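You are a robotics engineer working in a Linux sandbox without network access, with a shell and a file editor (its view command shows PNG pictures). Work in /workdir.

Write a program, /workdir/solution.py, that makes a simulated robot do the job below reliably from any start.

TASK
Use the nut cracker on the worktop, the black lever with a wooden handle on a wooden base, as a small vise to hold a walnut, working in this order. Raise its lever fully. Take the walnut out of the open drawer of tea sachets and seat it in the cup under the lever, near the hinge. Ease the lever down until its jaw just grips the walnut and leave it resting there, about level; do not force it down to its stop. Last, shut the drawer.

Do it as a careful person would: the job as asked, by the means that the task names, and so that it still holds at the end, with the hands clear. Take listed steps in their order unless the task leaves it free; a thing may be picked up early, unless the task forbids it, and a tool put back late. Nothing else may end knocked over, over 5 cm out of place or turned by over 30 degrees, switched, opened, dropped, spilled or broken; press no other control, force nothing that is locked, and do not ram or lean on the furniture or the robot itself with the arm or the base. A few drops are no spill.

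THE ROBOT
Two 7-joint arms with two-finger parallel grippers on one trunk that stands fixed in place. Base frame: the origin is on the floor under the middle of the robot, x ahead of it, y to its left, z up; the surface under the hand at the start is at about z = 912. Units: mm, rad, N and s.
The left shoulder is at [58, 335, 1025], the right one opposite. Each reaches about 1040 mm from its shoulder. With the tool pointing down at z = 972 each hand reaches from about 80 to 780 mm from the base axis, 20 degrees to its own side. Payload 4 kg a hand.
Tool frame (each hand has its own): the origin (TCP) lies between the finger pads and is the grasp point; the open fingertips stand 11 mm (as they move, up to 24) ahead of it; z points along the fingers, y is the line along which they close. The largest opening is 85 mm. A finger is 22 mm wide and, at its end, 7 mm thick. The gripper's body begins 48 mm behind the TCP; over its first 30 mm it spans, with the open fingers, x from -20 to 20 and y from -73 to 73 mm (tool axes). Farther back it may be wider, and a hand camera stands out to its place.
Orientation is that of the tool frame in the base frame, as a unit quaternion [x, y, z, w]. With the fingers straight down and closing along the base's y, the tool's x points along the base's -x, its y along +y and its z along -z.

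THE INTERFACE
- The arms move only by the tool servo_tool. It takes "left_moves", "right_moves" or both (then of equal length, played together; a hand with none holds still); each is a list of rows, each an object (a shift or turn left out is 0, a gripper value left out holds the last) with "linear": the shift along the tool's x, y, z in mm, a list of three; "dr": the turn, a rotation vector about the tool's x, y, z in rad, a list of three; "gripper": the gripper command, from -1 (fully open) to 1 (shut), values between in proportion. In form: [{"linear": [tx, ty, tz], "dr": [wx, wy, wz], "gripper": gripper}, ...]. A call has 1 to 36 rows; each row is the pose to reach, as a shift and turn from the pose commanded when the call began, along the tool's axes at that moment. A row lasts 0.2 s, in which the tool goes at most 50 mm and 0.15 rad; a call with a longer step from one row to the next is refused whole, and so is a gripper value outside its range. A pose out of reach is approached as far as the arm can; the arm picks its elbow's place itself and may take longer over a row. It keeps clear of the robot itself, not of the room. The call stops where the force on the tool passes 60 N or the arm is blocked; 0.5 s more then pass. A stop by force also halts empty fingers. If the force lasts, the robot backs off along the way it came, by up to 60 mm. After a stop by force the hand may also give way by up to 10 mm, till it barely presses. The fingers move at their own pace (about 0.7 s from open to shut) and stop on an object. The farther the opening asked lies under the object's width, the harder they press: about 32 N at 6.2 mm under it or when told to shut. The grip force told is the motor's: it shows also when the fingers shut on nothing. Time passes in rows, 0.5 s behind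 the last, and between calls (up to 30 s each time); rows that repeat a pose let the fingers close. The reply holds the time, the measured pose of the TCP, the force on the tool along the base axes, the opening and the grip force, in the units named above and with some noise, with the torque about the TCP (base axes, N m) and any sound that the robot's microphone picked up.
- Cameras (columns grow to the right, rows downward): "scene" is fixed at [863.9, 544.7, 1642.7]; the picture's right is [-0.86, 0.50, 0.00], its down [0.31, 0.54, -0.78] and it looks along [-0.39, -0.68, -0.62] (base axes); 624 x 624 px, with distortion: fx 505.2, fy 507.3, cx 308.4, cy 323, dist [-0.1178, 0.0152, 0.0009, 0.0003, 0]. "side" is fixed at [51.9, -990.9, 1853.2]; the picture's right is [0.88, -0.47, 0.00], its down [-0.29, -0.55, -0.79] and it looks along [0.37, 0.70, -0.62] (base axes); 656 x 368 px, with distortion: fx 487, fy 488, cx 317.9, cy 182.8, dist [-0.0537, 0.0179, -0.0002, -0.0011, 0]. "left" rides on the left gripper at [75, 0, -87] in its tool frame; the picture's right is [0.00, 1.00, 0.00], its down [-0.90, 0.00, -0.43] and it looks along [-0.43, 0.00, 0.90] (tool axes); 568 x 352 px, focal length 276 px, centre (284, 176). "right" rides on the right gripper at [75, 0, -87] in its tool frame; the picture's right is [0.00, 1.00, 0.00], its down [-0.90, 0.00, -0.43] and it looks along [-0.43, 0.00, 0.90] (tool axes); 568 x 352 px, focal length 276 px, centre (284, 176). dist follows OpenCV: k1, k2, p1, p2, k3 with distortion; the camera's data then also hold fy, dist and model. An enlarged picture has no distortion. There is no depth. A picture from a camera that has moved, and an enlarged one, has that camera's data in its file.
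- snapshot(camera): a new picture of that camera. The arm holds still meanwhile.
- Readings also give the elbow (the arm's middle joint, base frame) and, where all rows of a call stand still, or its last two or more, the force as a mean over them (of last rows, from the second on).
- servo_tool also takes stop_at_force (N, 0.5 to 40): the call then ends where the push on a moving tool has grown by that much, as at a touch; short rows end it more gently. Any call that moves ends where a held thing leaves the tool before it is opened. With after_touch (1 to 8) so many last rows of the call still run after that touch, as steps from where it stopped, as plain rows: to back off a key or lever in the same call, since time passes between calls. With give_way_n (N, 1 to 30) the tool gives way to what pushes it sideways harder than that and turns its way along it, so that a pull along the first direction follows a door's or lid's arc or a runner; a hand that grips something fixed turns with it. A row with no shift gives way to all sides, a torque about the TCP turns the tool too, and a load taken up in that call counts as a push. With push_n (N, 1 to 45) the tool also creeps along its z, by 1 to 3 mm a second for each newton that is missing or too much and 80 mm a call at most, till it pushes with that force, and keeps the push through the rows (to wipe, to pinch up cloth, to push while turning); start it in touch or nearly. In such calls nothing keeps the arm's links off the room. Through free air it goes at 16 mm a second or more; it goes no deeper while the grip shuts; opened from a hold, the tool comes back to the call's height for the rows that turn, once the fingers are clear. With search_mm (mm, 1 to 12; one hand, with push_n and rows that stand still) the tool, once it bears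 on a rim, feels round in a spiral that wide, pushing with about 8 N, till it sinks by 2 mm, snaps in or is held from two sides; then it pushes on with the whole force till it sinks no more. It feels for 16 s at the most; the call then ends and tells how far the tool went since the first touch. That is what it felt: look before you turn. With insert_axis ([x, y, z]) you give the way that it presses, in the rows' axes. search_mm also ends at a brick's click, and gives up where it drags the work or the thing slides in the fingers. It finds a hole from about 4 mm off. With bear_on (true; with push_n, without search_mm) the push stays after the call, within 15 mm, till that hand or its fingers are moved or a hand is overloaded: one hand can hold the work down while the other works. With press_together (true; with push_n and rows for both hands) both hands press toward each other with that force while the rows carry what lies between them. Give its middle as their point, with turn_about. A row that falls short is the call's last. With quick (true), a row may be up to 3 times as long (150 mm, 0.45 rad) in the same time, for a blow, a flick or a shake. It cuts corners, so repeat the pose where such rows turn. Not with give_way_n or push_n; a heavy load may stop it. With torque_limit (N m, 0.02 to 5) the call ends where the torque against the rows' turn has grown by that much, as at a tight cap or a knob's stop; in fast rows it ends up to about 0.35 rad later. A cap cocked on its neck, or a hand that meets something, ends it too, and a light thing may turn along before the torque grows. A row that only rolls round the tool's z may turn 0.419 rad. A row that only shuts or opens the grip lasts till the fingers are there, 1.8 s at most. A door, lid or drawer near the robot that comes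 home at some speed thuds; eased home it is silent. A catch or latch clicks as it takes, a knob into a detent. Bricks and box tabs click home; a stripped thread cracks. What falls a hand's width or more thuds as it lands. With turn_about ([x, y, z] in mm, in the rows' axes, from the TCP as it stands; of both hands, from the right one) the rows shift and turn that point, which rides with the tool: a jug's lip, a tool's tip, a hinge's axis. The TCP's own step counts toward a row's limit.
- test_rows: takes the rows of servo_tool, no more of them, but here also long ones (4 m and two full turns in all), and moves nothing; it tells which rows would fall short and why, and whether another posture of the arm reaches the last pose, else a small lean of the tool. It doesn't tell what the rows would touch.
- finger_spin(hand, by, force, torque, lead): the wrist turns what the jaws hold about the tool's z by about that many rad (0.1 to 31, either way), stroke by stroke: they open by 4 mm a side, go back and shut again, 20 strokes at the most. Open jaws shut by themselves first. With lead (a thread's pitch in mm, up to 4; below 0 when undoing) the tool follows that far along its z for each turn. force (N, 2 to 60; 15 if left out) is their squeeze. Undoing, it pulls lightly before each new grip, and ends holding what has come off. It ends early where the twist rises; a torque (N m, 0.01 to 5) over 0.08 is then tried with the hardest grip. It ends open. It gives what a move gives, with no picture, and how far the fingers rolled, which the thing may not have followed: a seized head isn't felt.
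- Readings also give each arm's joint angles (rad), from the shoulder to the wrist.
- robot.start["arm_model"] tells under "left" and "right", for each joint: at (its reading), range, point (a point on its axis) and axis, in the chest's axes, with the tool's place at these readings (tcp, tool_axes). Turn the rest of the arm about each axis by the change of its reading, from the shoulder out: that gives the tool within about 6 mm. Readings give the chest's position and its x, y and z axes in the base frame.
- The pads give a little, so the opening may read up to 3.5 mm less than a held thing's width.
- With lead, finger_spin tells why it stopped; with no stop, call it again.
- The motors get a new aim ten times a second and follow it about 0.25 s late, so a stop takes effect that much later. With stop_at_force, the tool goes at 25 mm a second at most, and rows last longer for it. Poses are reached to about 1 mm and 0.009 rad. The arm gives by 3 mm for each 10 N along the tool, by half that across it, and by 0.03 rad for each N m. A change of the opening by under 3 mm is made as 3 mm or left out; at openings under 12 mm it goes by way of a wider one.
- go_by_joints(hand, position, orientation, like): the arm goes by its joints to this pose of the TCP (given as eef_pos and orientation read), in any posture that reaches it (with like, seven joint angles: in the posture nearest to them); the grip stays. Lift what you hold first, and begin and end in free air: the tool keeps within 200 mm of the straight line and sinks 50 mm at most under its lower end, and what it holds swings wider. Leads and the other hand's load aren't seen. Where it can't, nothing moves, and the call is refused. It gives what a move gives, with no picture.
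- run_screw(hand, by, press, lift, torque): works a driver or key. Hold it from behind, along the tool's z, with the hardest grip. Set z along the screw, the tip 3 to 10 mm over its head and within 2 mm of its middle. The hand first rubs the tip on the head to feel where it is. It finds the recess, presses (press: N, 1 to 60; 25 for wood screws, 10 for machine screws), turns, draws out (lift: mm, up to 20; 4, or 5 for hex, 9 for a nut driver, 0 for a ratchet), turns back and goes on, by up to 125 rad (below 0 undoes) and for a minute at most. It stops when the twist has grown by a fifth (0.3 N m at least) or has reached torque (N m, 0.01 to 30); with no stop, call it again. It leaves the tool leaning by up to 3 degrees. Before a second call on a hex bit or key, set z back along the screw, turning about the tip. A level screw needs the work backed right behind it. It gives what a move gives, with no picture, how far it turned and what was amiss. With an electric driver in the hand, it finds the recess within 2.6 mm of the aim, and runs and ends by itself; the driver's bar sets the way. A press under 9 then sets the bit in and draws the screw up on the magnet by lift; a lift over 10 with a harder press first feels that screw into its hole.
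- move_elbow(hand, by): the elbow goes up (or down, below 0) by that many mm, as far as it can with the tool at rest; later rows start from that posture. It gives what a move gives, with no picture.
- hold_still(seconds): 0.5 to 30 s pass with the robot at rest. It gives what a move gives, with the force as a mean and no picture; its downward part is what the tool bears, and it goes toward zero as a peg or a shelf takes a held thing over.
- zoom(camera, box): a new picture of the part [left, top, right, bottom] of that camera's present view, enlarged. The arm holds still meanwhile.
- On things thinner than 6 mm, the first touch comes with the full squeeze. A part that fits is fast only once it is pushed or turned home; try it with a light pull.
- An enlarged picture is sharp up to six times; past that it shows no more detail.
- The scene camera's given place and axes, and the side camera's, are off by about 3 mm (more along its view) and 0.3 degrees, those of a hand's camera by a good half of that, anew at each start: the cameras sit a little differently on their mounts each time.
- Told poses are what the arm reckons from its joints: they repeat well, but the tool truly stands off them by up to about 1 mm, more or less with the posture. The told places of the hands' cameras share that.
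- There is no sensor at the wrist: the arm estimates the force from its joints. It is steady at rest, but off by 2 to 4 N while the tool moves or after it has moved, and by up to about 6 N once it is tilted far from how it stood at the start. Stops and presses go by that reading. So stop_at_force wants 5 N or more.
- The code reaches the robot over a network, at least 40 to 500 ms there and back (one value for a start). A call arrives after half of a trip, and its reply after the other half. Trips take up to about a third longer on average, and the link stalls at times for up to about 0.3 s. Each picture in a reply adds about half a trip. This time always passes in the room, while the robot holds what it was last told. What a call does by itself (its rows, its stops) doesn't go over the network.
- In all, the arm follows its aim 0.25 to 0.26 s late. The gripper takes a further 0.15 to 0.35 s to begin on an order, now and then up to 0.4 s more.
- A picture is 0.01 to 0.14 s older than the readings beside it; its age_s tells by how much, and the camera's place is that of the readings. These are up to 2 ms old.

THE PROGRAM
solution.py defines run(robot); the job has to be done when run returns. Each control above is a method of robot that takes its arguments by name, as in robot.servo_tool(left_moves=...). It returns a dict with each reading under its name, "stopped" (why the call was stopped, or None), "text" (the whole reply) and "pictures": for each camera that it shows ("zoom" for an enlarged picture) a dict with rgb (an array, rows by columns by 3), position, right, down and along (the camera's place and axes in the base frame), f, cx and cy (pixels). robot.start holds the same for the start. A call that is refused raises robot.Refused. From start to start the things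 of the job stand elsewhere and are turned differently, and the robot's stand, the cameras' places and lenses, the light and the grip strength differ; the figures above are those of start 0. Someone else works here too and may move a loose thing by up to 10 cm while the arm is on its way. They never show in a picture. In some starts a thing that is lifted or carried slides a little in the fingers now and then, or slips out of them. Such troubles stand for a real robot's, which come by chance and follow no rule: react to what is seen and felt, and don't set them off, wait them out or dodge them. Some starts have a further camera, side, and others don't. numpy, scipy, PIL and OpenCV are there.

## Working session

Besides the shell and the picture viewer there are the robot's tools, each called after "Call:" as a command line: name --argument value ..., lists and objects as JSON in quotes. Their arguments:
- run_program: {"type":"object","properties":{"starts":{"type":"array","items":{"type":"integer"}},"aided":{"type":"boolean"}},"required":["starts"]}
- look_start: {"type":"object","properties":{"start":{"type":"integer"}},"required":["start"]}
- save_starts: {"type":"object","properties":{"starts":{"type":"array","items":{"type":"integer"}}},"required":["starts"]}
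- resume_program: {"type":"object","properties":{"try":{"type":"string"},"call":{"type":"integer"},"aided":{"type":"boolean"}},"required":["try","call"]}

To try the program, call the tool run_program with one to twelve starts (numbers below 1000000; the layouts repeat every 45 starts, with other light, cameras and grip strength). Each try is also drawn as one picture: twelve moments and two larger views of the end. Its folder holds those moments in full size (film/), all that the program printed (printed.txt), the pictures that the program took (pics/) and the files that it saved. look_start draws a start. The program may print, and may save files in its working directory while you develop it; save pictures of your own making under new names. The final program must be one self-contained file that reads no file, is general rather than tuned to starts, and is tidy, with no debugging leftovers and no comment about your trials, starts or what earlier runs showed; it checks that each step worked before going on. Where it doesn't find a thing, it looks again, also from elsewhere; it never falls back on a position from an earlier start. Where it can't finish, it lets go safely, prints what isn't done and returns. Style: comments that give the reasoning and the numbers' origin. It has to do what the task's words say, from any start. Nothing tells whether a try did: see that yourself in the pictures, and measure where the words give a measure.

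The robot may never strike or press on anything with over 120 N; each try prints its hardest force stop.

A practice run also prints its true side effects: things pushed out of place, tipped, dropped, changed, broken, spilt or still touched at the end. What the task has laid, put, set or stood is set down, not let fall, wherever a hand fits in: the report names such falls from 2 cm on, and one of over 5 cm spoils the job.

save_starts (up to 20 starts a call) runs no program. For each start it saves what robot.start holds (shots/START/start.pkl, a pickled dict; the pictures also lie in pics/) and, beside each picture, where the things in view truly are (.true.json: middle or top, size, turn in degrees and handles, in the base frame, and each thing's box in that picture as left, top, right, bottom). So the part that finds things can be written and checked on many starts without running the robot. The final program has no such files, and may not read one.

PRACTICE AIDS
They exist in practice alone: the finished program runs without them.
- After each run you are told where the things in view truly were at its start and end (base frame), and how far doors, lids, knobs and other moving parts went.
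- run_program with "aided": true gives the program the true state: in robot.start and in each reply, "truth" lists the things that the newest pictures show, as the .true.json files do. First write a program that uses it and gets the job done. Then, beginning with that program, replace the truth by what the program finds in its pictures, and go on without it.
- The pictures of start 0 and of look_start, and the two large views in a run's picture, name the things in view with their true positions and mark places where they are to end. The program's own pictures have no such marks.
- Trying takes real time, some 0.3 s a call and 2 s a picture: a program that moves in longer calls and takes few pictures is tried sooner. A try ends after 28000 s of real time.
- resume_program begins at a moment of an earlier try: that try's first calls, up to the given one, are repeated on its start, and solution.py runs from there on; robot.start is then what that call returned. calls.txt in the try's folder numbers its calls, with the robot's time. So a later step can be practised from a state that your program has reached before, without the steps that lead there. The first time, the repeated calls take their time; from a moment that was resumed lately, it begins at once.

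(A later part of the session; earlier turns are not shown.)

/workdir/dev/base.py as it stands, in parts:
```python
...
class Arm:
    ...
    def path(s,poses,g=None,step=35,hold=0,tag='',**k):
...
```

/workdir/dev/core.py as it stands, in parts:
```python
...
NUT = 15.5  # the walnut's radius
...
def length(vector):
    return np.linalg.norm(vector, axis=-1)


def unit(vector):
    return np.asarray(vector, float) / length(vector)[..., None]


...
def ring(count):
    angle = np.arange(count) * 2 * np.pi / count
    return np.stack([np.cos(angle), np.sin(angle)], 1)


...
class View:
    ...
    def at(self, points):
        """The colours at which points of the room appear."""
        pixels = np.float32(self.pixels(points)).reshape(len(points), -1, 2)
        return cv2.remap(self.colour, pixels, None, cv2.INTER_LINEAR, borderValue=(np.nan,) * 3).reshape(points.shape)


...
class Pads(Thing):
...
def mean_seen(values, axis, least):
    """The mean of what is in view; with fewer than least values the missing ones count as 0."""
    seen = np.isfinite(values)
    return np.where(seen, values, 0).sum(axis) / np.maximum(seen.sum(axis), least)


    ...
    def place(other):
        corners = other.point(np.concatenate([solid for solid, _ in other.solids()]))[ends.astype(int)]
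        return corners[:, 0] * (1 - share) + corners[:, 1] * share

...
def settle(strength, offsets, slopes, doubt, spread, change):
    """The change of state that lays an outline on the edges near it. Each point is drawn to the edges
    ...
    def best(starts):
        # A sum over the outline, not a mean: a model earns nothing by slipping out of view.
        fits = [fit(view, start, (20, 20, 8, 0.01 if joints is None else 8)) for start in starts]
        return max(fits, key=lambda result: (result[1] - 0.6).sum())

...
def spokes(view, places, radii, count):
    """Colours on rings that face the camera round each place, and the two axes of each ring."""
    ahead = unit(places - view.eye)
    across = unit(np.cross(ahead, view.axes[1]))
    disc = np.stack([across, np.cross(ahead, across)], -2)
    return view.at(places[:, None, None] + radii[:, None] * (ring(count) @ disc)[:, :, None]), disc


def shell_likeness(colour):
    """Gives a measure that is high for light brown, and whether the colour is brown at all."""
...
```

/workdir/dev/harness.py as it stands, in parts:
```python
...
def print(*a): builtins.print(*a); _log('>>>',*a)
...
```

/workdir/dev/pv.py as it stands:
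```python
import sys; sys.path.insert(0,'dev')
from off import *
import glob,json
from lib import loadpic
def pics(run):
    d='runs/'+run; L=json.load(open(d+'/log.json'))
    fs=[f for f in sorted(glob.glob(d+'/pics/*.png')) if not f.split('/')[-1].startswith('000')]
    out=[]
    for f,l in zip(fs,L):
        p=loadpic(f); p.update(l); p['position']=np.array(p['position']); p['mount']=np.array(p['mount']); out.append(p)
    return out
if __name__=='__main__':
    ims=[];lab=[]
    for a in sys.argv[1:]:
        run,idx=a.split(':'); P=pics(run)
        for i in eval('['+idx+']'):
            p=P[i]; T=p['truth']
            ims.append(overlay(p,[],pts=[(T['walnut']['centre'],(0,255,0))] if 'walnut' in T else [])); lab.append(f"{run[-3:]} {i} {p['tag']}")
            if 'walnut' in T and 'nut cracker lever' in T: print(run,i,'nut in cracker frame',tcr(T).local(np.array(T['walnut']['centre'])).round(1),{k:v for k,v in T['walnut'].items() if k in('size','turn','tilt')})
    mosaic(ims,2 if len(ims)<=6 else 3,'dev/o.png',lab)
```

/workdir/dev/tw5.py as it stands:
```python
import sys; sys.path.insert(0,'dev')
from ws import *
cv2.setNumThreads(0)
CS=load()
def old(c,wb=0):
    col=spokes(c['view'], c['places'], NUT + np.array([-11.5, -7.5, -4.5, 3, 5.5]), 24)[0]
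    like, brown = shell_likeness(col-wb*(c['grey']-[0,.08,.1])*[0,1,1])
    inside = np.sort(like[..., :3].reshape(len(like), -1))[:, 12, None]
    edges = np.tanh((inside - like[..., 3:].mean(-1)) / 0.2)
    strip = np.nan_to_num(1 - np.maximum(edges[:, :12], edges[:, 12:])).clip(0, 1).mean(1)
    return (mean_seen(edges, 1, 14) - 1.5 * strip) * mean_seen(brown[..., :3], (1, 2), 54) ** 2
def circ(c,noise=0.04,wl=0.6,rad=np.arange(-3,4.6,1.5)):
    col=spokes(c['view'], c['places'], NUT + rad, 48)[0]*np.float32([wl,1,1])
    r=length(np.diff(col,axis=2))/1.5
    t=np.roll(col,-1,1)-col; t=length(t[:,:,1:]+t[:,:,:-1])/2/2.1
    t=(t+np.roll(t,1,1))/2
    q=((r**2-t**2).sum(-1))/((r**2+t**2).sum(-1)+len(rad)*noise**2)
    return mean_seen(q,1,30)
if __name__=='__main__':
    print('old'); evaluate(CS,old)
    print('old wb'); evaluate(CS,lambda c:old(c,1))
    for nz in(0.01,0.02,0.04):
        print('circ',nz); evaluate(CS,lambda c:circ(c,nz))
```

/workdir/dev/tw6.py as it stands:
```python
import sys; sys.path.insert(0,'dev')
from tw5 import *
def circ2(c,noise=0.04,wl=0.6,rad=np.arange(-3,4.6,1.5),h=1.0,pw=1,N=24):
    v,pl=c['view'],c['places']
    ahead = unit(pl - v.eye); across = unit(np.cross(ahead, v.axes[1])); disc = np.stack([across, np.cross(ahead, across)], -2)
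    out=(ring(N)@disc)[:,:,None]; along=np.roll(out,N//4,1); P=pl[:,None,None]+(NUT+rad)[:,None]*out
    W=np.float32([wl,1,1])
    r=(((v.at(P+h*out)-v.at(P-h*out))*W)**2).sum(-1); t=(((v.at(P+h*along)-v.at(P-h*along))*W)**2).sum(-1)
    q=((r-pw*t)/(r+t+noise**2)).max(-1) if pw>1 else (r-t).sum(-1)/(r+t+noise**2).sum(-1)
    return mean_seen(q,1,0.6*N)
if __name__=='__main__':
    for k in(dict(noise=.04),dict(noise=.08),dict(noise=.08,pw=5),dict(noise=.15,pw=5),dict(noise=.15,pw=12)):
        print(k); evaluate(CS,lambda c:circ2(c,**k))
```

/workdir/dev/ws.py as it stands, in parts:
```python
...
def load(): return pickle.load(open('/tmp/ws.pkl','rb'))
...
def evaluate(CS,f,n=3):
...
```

View /workdir/dev/o.png

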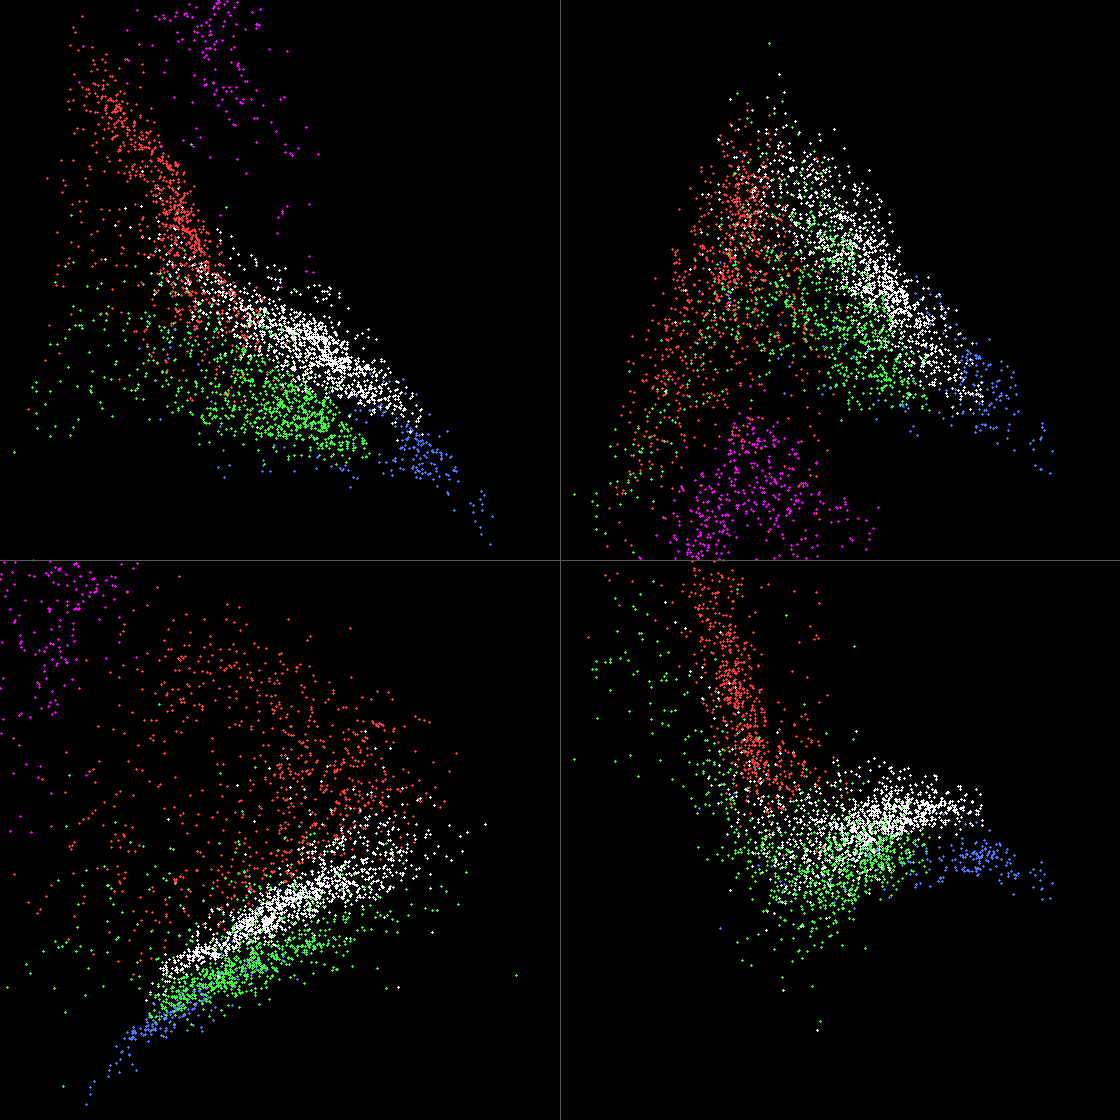

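```bash
cd /workdir; export OMP_NUM_THREADS=1; cat > dev/tw8.py <<'EOF'
import sys; sys.path.insert(0,'dev')
from ws import *
CS=load()
for kind in('find_walnut','pick_walnut','check_hold','set_in_cup'):
    A=[];M=[]
    for c in CS:
        if c['kind']!=kind: continue
        P=spokes(c['view'],c['nut'][None],np.array([4,8,11.]),24)[0].reshape(-1,3)-c['grey']*[0,1,1]; P=P[np.isfinite(P).all(1)]
        A.append(P); M.append(np.r_[np.median(P,0),np.median(P[:,0])-np.nanmedian(c['view'].at(c['places'])[:,0])])
    A=np.concatenate(A); M=np.array(M); print(kind,'median light',np.percentile(M[:,0],[0,10,50,90,100]).round(2),'rel',np.percentile(M[:,3],[0,10,50,100]).round(2))
    for l in np.arange(2.3,5.3,0.3):
        B=A[abs(A[:,0]-l)<0.15]
        if len(B)>30: print('   %.1f %5d'%(l,len(B)),'red',np.percentile(B[:,1],[5,50,95]).round(2),'yel',np.percentile(B[:,2],[5,50,95]).round(2),'r-.6y',np.percentile(B[:,1]-.6*B[:,2],[5,50,95]).round(2))
EOF
python3 dev/tw8.py
```

```text
find_walnut median light [3.32 3.73 3.97 4.51 4.72] rel [-0.47 -0.15  0.45  0.77]
   2.9    52 red [0.61 0.73 0.86] yel [0.55 0.76 0.92] r-.6y [0.13 0.28 0.44]
   3.2   250 red [0.55 0.65 0.75] yel [0.7  0.86 1.01] r-.6y [0.   0.12 0.26]
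   3.5   570 red [0.48 0.57 0.69] yel [0.68 0.83 0.97] r-.6y [-0.01  0.08  0.17]
   3.8  1049 red [0.41 0.52 0.61] yel [0.56 0.72 0.87] r-.6y [0.01 0.08 0.17]
   4.1  1175 red [0.36 0.46 0.55] yel [0.43 0.61 0.74] r-.6y [0.06 0.1  0.16]
   4.4   654 red [0.3  0.38 0.45] yel [0.34 0.45 0.58] r-.6y [0.08 0.1  0.14]
   4.7   363 red [0.24 0.3  0.37] yel [0.28 0.37 0.45] r-.6y [0.04 0.08 0.11]
   5.0    56 red [0.15 0.2  0.27] yel [0.2  0.28 0.34] r-.6y [-0.01  0.02  0.09]
pick_walnut median light [3.08 3.41 3.9  4.36 4.78] rel [-0.21 -0.02  0.37  1.24]
   2.6   101 red [0.63 0.75 0.93] yel [0.24 0.44 0.67] r-.6y [0.32 0.47 0.68]
   2.9   401 red [0.57 0.69 0.81] yel [0.44 0.64 0.85] r-.6y [0.16 0.3  0.44]
   3.2   776 red [0.51 0.62 0.74] yel [0.62 0.8  0.99] r-.6y [0.01 0.13 0.28]
   3.5  1276 red [0.45 0.56 0.68] yel [0.61 0.81 0.98] r-.6y [-0.01  0.07  0.18]
   3.8  2039 red [0.38 0.51 0.64] yel [0.49 0.73 0.88] r-.6y [0.02 0.07 0.16]
   4.1  1893 red [0.34 0.45 0.54] yel [0.4  0.6  0.74] r-.6y [0.05 0.09 0.15]
   4.4   977 red [0.3  0.37 0.46] yel [0.33 0.46 0.59] r-.6y [0.08 0.1  0.13]
   4.7   394 red [0.24 0.29 0.34] yel [0.31 0.36 0.42] r-.6y [0.04 0.08 0.11]
   5.0    42 red [0.21 0.25 0.27] yel [0.22 0.35 0.38] r-.6y [0.02 0.04 0.08]
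check_hold median light [3.16 3.5  3.86 4.39 4.63] rel [-0.99 -0.18 -0.04  0.32]
   2.6    46 red [0.41 0.55 0.65] yel [0.16 0.28 0.44] r-.6y [0.25 0.36 0.49]
   2.9    89 red [0.42 0.53 0.64] yel [0.28 0.48 0.66] r-.6y [0.15 0.24 0.36]
   3.2   181 red [0.39 0.48 0.58] yel [0.39 0.57 0.71] r-.6y [0.05 0.15 0.26]
   3.5   375 red [0.33 0.41 0.5 ] yel [0.4  0.55 0.67] r-.6y [0.02 0.09 0.17]
   3.8   424 red [0.31 0.37 0.46] yel [0.35 0.48 0.6 ] r-.6y [0.03 0.08 0.16]
   4.1   372 red [0.28 0.35 0.43] yel [0.28 0.39 0.5 ] r-.6y [0.08 0.12 0.19]
   4.4   295 red [0.26 0.32 0.39] yel [0.22 0.32 0.41] r-.6y [0.09 0.12 0.2 ]
   4.7   201 red [0.23 0.28 0.34] yel [0.21 0.29 0.36] r-.6y [0.06 0.11 0.19]
   5.0    57 red [0.18 0.23 0.27] yel [0.21 0.26 0.33] r-.6y [0.03 0.06 0.13]
set_in_cup median light [4.14 4.32 4.55 4.83 4.96] rel [0.22 0.38 0.56 0.94]
   3.5    60 red [0.39 0.47 0.58] yel [0.47 0.7  0.84] r-.6y [-0.01  0.06  0.12]
   3.8   144 red [0.36 0.43 0.53] yel [0.43 0.63 0.77] r-.6y [0.02 0.07 0.13]
   4.1   275 red [0.31 0.39 0.5 ] yel [0.33 0.48 0.65] r-.6y [0.07 0.11 0.16]
   4.4   548 red [0.29 0.34 0.51] yel [0.3  0.4  0.57] r-.6y [0.08 0.1  0.18]
   4.7   681 red [0.24 0.3  0.38] yel [0.27 0.36 0.47] r-.6y [0.04 0.08 0.16]
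   5.0   309 red [0.16 0.22 0.3 ] yel [0.22 0.31 0.39] r-.6y [-0.02  0.03  0.14]
```

```bash
cd /workdir; export OMP_NUM_THREADS=1; cat > dev/tw9.py <<'EOF'
import sys; sys.path.insert(0,'dev')
from tw6 import *
from scipy.optimize import minimize
from multiprocessing import Pool
import warnings; warnings.simplefilter('ignore')
def feats(c):
    v,pl=c['view'],c['places']
    col=spokes(v,pl,NUT+np.array([-11.5,-7.5,-4.5,3,5.5]),24)[0]-c['grey']*[0,1,1]
    l,r,y=np.moveaxis(col,-1,0); n=len(pl)
    dr=r-(0.51-0.22*(l-3.8)); hue=r-0.6*y-0.09
    I=lambda a:a[...,:3].reshape(n,-1); O=lambda a:a[...,3:].reshape(n,-1)
    ref=np.nanmedian(l)
    F={}
    F['old']=old(c,1).clip(-0.5); F['circ']=circ2(c,.08,pw=5); F['circ1']=circ2(c,.08)
    F['rel']=(np.nanmedian(I(l),1)-ref).clip(-1,0.4)
    F['relo']=(np.nanmedian(I(l),1)-np.nanpercentile(O(l),25,axis=1)).clip(-1,0.5)
    F['lowred']=np.nanmean((-I(dr)-0.05).clip(0,0.2),1)*5
    F['hired']=np.nanmean((I(dr)-0.1).clip(0,0.2),1)*5
    F['hihue']=np.nanmean((I(hue)-0.05).clip(0,0.3),1)*3
    F['lohue']=np.nanmean((-I(hue)-0.08).clip(0,0.3),1)*3
    F['sdr']=np.nanstd(I(dr),1).clip(0,0.2)*5
    d=length((col[:,:,3]-col[:,:,2])*[0.5,1,1]); F['edge']=np.nanmean(np.tanh(d/0.2),1)
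    F['rough']=np.nanmean(np.abs(np.diff(l[...,:3],axis=1)).reshape(n,-1),1).clip(0,.3)*5
    F['seen']=np.isfinite(l).reshape(n,-1).mean(1)
    return F
def one(i):
    c=CS[i]; far=length(np.cross(c['places']-c['nut'],unit(c['nut']-c['view'].eye)))
    F=feats(c); return list(F),np.nan_to_num(np.stack(list(F.values()),1),nan=0).astype('f4'),far
if __name__=='__main__':
    with Pool() as P: R=P.map(one,range(len(CS)))
    pickle.dump(R,open('/tmp/f.pkl','wb'))
EOF
time python3 dev/tw9.py; cat > dev/tw10.py <<'EOF'
import sys; sys.path.insert(0,'dev')
from ws import *
from scipy.optimize import minimize
from scipy.special import logsumexp,softmax
CS=load(); R=pickle.load(open('/tmp/f.pkl','rb')); N=R[0][0]
def train(names):
    ix=[N.index(n) for n in names]; D=[]
    for c,(_,F,far) in zip(CS,R):
        if c['kind']=='check_hold' or (far<5).sum()==0: continue
        F=F[:,ix].astype(float); D.append((F[far<5],F[far>12]))
    def loss(w):
        b=w[-1]; w=w[:-1]; L=0.003*w@w; g=np.r_[0.006*w,0]
        for P,Q in D:
            for F,s in((P,-1),(Q,1)):
                z=F@w; m=logsumexp(z)+b; L+=np.logaddexp(0,s*m); k=s/(1+np.exp(-s*m)); g+=k*np.r_[softmax(z)@F,1]
        return L,g
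    r=minimize(loss,np.zeros(len(ix)+1),jac=True,method='L-BFGS-B'); w=r.x
    t=np.array([(P@w[:-1]).max()+w[-1] for P,Q in D]); f=np.array([(Q@w[:-1]).max()+w[-1] for P,Q in D])
    print('%.1f'%r.fun,dict(zip(names,w.round(1).tolist())),'%.1f'%w[-1],'true',np.sort(t)[:4].round(1),'false',np.sort(f)[-4:].round(1),'margin',np.sort(t-f)[:4].round(1)); return r.fun
if __name__=='__main__':
    train(N); S=[]
    import io,contextlib
    for k in range(6):
        with contextlib.redirect_stdout(io.StringIO()): best=min((train(S+[n]),n) for n in N if n not in S)
        S.append(best[1]); train(S)
EOF
time python3 dev/tw10.py
```

```text
5.5 {'old': 2.7, 'circ': 19.0, 'circ1': -0.6, 'rel': 0.2, 'relo': 9.5, 'lowred': -5.6, 'hired': -4.4, 'hihue': -2.2, 'lohue': -2.7, 'sdr': -9.0, 'edge': 12.1, 'rough': 2.6, 'seen': 16.6} -39.6 true [0.1 1.1 1.9 2.3] false [-2.9 -2.3 -2.1 -0.8] margin [ 7.9  8.2  9.5 10.2]
137.6 {'old': 13.9} -10.7 true [-7.9 -7.4 -6.6 -6.2] false [1.7 2.2 2.3 2.4] margin [-0.8 -0.7  0.2  0.8]
40.0 {'old': 10.4, 'circ': 24.2} -18.8 true [-6.9 -4.4 -4.4 -4.3] false [-0.7  0.1  0.3  0.8] margin [-4.8 -1.5 -1.1 -0.6]
27.2 {'old': 11.1, 'circ': 24.3, 'lowred': -5.3} -17.3 true [-6.2 -3.5 -3.2 -3.2] false [-2.1 -0.5 -0.2 -0.1] margin [-0.8  3.   3.2  4.1]
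14.5 {'old': 7.4, 'circ': 27.5, 'lowred': -7.6, 'relo': 18.5} -24.8 true [-3.9 -1.  -0.9  0.2] false [-1.6 -1.1 -1.   0.5] margin [2.8 5.6 5.8 6.3]
10.7 {'old': 4.8, 'circ': 24.2, 'lowred': -9.6, 'relo': 16.8, 'hired': -9.1} -20.6 true [-2.3 -0.2  0.3  1.3] false [-2.5 -2.3 -1.   1.5] margin [4.8 5.6 6.1 7. ]
7.7 {'old': 4.9, 'circ': 23.6, 'lowred': -9.7, 'relo': 11.2, 'hired': -10.6, 'seen': 17.1} -34.1 true [-1.4  0.4  0.8  2.1] false [-3.  -2.6 -1.9 -0.5] margin [8.2 8.5 9.6 9.8]
real	0m32.495s
user	0m57.170s
sys	0m4.812s

real	1m8.076s
user	1m7.126s
sys	0m0.381s
```

```bash
cd /workdir; export OMP_NUM_THREADS=1; cat > dev/tw9.py <<'EOF'
import sys; sys.path.insert(0,'dev')
from tw6 import *
from multiprocessing import Pool
import warnings; warnings.simplefilter('ignore')
def feats(c):
    v,pl=c['view'],c['places']; n=len(pl); F={}
    # one polar grid for everything: 48 spokes, radii 4 .. 22 in steps of 2
    rad=np.arange(3.5,22,2.0)
    col=spokes(v,pl,rad,48)[0]-np.float32(c['grey']*[0,1,1])
    l,r,y=np.moveaxis(col,-1,0); ins=rad<12; out=rad>19
    dr=r-(0.51-0.22*(l-3.8)); hue=r-0.6*y-0.09
    I=lambda a:a[...,ins].reshape(n,-1); O=lambda a:a[...,out].reshape(n,-1)
    cw=col[:,:,rad>11]*np.float32([0.6,1,1])
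    a=np.diff(cw,axis=2); a=(a+np.roll(a,1,1))/2; t=cw-np.roll(cw,1,1); t=(t[:,:,1:]+t[:,:,:-1])/2
    a=(a**2).sum(-1); t=(t**2).sum(-1)
    for pw,nz in((5,.08),(3,.08),(8,.08),(5,.15)):
        F[f'p{pw}_{nz}']=mean_seen(((a-pw*t)/(a+t+nz**2)).max(-1),1,30)
    F['pc']=mean_seen(((a-5*t)/(a+t+.08**2)).max(-1).clip(0),1,30)
    F['circ']=circ2(c,.08,pw=5)
    F['relo']=(np.nanmedian(I(l),1)-np.nanpercentile(O(l),25,axis=1)).clip(-1,0.5)
    F['relo2']=(np.nanmean(I(l),1)-np.nanmean(O(l),1)).clip(-1,0.3)
    F['relo3']=mean_seen(np.tanh((np.nanmean(I(l),1)[:,None]-O(l))/0.3),1,60)
    F['relo4']=mean_seen(np.tanh((np.nanmean(I(l),1)[:,None]-O(l))/0.3).clip(0),1,60)
    F['miss']=mean_seen((1-(np.abs(I(dr))-0.06)*5).clip(0,1),1,190)
    F['gauss']=mean_seen(np.exp(-0.5*(I(dr)/0.12)**2),1,190)
    F['gauss2']=mean_seen(np.exp(-0.5*(I(dr)/0.13)**2-0.5*(I(hue)/0.16)**2),1,190)
    F['gauss3']=mean_seen(np.exp(-0.5*(I(dr)/0.2)**2-0.5*(I(hue)/0.2)**2),1,190)
    F['sdr']=np.nanstd(I(dr),1).clip(0,0.2)*5
    d=length((col[:,:,-2]-col[:,:,4])*[0.5,1,1]); F['edge']=mean_seen(np.tanh(d/0.2),1,30)
    F['seen']=np.isfinite(l).reshape(n,-1).mean(1)
    return F
def one(i):
    c=CS[i]; far=length(np.cross(c['places']-c['nut'],unit(c['nut']-c['view'].eye)))
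    F=feats(c); return list(F),np.nan_to_num(np.stack(list(F.values()),1),nan=0).astype('f4'),far
if __name__=='__main__':
    with Pool() as P: R=P.map(one,range(len(CS)))
    pickle.dump(R,open('/tmp/f.pkl','wb'))
EOF
time python3 dev/tw9.py; time python3 dev/tw10.py
```

```text
2.9 {'p5_0.08': 6.4, 'p3_0.08': 8.1, 'p8_0.08': 3.5, 'p5_0.15': 6.7, 'pc': 6.4, 'circ': 8.5, 'relo': 7.7, 'relo2': 1.1, 'relo3': 4.4, 'relo4': -4.8, 'miss': 4.8, 'gauss': 2.2, 'gauss2': 2.1, 'gauss3': 2.7, 'sdr': -5.7, 'edge': 5.8, 'seen': 10.0} -42.9 true [0.6 2.3 2.4 2.9] false [-4.4 -3.8 -3.6 -2.1] margin [11.9 12.4 12.5 12.6]
61.9 {'p3_0.08': 51.2} -33.4 true [-3.8 -3.5 -2.6 -1.6] false [0.6 0.7 1.1 3.3] margin [-2.3  0.5  0.9  1. ]
13.7 {'p3_0.08': 42.5, 'gauss2': 12.3} -34.3 true [-0.8 -0.2 -0.   0.4] false [-1.5 -1.2 -1.  -0.8] margin [4.7 6.2 6.3 6.7]
10.4 {'p3_0.08': 37.3, 'gauss2': 14.6, 'relo': 7.2} -35.1 true [-0.5 -0.2  0.4  0.8] false [-2.1 -2.1 -1.6 -1.5] margin [6.6 6.9 8.3 9. ]
7.6 {'p3_0.08': 25.0, 'gauss2': 15.7, 'relo': 9.5, 'circ': 15.1} -36.8 true [-0.5  0.5  0.9  1.1] false [-2.9 -1.6 -1.5 -0.5] margin [7.4 9.2 9.3 9.5]
6.1 {'p3_0.08': 23.5, 'gauss2': 10.9, 'relo': 11.2, 'circ': 13.5, 'sdr': -5.2} -30.9 true [-0.   1.   1.   1.5] false [-3.6 -3.4 -3.3 -0. ] margin [7.4 8.4 8.5 8.7]
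5.0 {'p3_0.08': 20.9, 'gauss2': 9.0, 'relo': 10.9, 'circ': 15.0, 'sdr': -6.8, 'seen': 11.4} -39.3 true [0.5 1.4 1.7 2.1] false [-3.8 -3.6 -3.3 -1.4] margin [ 9.8 10.6 10.8 10.9]
real	0m32.876s
user	0m58.375s
sys	0m3.567s

real	1m45.992s
user	1m44.291s
sys	0m0.403s
```

```bash
cd /workdir; export OMP_NUM_THREADS=1; cat > dev/tw11.py <<'EOF'
import sys; sys.path.insert(0,'dev')
from tw5 import *
from multiprocessing import Pool
import warnings; warnings.simplefilter('ignore')
def shell(col):
    l,r,y=np.moveaxis(col,-1,0)
    return np.exp(-0.5*((r-1.35+0.22*l)/0.13)**2-0.5*((r-0.6*y-0.09)/0.16)**2)
def rim(col,pw=3,nz=.08):
    cw=col*np.float32([0.6,1,1]); a=np.diff(cw,axis=-2); a=a+np.roll(a,1,-3); t=cw-np.roll(cw,1,-3); t=t[...,1:,:]+t[...,:-1,:]
    a=(a**2).sum(-1); t=(t**2).sum(-1)
    return (a-pw*t)/(a+t+4*nz**2)
def new(c,dw=(0,0,0),k=(0.4,0.2)):
    col=spokes(c['view'],c['places'],np.arange(3.5,22,2.0),48)[0]-np.float32(c['grey']*[0,1,1]+dw); n=len(col)
    ro=mean_seen(rim(col[:,:,4:]).max(-1),1,30)
    br=mean_seen(shell(col[:,:,:5]),(1,2),190)
    l=col[...,0]; li=(mean_seen(l[...,:5],(1,2),1)-np.sort(l[...,-1],1)[:,10]).clip(-1,.5)
    return (ro+k[0]*br+k[1]*np.nan_to_num(li))/1.4
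def refine(c,place,mode):
    view=c['view']; offsets=np.arange(-8,8.1,0.5)
    col,disc=spokes(view,place[None],NUT+np.arange(-9,9.1,0.5),48); col=col[0]; wb=col-c['grey']*[0,1,1]
    d=np.nan_to_num(length((wb[:,:-4]-wb[:,4:])*[.6,1,1])); sh=np.nan_to_num(shell(wb))
    if mode=='none': return place
    if mode=='old': like=shell_likeness(col)[0]; st=np.tanh(np.nan_to_num(like[:,:-4]-like[:,4:]).clip(0)/0.4)**2
    if mode=='d': st=np.tanh(d/0.25)**2
    if mode=='d4': st=np.tanh(d/0.4)**2
    if mode=='dsh': st=np.tanh(d/0.25)**2*sh[:,:-4]
    if mode=='dsh4': st=np.tanh(d/0.4)**2*sh[:,:-4]
    if mode=='dsh15': st=np.tanh(d/0.15)**2*sh[:,:-4]
    if mode=='sh': st=np.tanh((sh[:,:-4]-sh[:,4:]).clip(0)/0.4)**2
    cc,s=ring(48).T
    slopes,change=np.stack([cc,s,np.ones(48),cc*cc-s*s,2*cc*s],1),np.zeros(5)
    for spread in(3,2,1.5): change=settle(st,offsets,slopes,(3,3,.15,.3,.3),spread,change)
    return place+change[:2]@disc[0]
M=['none','old','d','d4','dsh','dsh4','dsh15','sh']
def one(i):
    c=CS[i]; p=c['places'][new(c).argmax()]; u=unit(c['nut']-c['view'].eye)
    return [length(np.cross(refine(c,p,m)-c['nut'],u)) for m in M]
if __name__=='__main__':
    for dw in((0,0,0),(0,.06,.06),(0,-.06,-.06),(0,.06,-.06)):
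        print(dw); evaluate(CS,lambda c:new(c,dw))
    with Pool() as P: E=np.array(P.map(one,range(len(CS))))
    for kind in('find_walnut','pick_walnut','check_hold','set_in_cup'):
        e=E[[c['kind']==kind for c in CS]]; print(kind,*[f'{m}{np.percentile(x,[50,90,100]).round(1)}' for m,x in zip(M,e.T)])
EOF
time python3 dev/tw11.py
```

```text
(0, 0, 0)
find_walnut  58 true [0.7  0.78 0.84] false [0.51 0.58 0.65] err [2.3 4.4 6.8] 011_95:18 0.77/0.65 | 012_98:8 0.70/0.57 | 011_95:10 0.81/0.62
pick_walnut  110 true [0.65 0.72 0.83] false [0.48 0.56 0.63] err [2.3 4.3 5.5] 011_94:8 0.65/0.54 | 012_95:8 0.66/0.53 | 011_95:16 0.67/0.52
check_hold   29 true [0.29 0.33 0.44] false [0.   0.14 0.23] err [ 2.3  4.2 11.1] 011_103:9 0.36/0.22 | 011_99:9 0.32/0.13 | 013_113:9 0.29/0.00
set_in_cup   29 true [0.86 0.87 0.91] false [0.55 0.62 0.65] err [2.8 4.  4.5] 011_98:14 0.87/0.62 | 012_95:12 0.92/0.65 | 012_98:14 0.90/0.63
(0, 0.06, 0.06)
find_walnut  58 true [0.72 0.77 0.82] false [0.51 0.59 0.68] err [2.3 4.9 6.8] 011_95:18 0.79/0.68 | 011_95:10 0.82/0.65 | 014_123:6 0.72/0.55
pick_walnut  110 true [0.61 0.72 0.81] false [0.47 0.55 0.65] err [2.3 4.4 5.8] 014_107:8 0.72/0.64 | 012_95:8 0.61/0.51 | 011_94:8 0.63/0.52
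check_hold   29 true [0.25 0.28 0.38] false [0.  0.1 0.2] err [2.3 4.2 8.1] 011_103:9 0.31/0.19 | 011_99:9 0.27/0.10 | 013_113:9 0.25/0.00
set_in_cup   29 true [0.79 0.8  0.87] false [0.53 0.58 0.6 ] err [2.8 4.  4.5] 011_93:12 0.85/0.58 | 011_92:12 0.80/0.53 | 012_95:12 0.87/0.60
(0, -0.06, -0.06)
find_walnut  58 true [0.63 0.73 0.82] false [0.51 0.62 0.68] err [2.4 4.4 6.8] 011_95:18 0.71/0.62 | 012_98:8 0.63/0.52 | 011_95:10 0.75/0.61
pick_walnut  110 true [0.64 0.72 0.82] false [0.48 0.56 0.59] err [2.3 4.4 5.5] 011_94:8 0.64/0.57 | 012_95:8 0.69/0.56 | 011_95:16 0.69/0.54
check_hold   29 true [0.33 0.4  0.48] false [0.   0.19 0.27] err [ 2.3  4.2 11.1] 011_103:9 0.44/0.27 | 011_99:9 0.39/0.18 | 013_114:9 0.48/0.18
set_in_cup   29 true [0.81 0.88 0.91] false [0.58 0.64 0.68] err [2.9 4.2 4.5] 011_98:14 0.81/0.63 | 012_98:14 0.84/0.66 | 012_95:12 0.91/0.68
(0, 0.06, -0.06)
find_walnut  58 true [0.69 0.73 0.79] false [0.55 0.61 0.69] err [2.3 5.  6.8] 011_95:18 0.76/0.69 | 014_123:6 0.71/0.61 | 011_95:10 0.79/0.68
pick_walnut  110 true [0.6  0.69 0.78] false [0.47 0.57 0.67] err [2.2 4.2 5.5] 014_107:8 0.69/0.63 | 014_112:8 0.71/0.61 | 013_104:8 0.77/0.67
check_hold   29 true [0.25 0.28 0.37] false [0.   0.09 0.2 ] err [2.3 4.1 6.5] 011_103:9 0.30/0.19 | 011_99:9 0.26/0.09 | 013_113:9 0.25/0.00
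set_in_cup   29 true [0.76 0.78 0.84] false [0.53 0.57 0.57] err [2.8 4.  4.5] 011_93:12 0.81/0.57 | 011_92:12 0.78/0.53 | 011_96:20 0.80/0.54
find_walnut none[2.3 4.4 6.8] old[1.5 2.6 3.1] d[1.3 2.4 2.8] d4[1.4 2.4 2.8] dsh[1.7 2.8 6.3] dsh4[1.6 2.8 6.3] dsh15[1.8 3.  6.5] sh[1.8 3.1 6.5]
pick_walnut none[2.3 4.3 5.5] old[1.6 2.8 4.9] d[1.6 2.6 3.8] d4[1.6 2.6 3.8] dsh[1.9 3.1 4.1] dsh4[1.8 2.9 4.1] dsh15[1.9 3.4 4.5] sh[1.8 3.2 4.6]
check_hold none[ 2.3  4.2 11.1] old[ 2.7  5.  13.2] d[1.8 4.1 5.3] d4[2.  4.1 5.6] dsh[ 2.7  5.3 14.8] dsh4[2.5 5.  6.3] dsh15[ 2.3  5.8 16.3] sh[ 2.   4.5 13.6]
set_in_cup none[2.8 4.  4.5] old[1.7 2.8 4.1] d[2.2 3.3 6.1] d4[2.1 3.1 5.8] dsh[2.1 3.2 4.7] dsh4[2.1 3.2 4.6] dsh15[2.1 3.3 8.6] sh[1.8 2.9 3.8]
real	1m2.512s
user	1m46.507s
sys	0m11.951s
```

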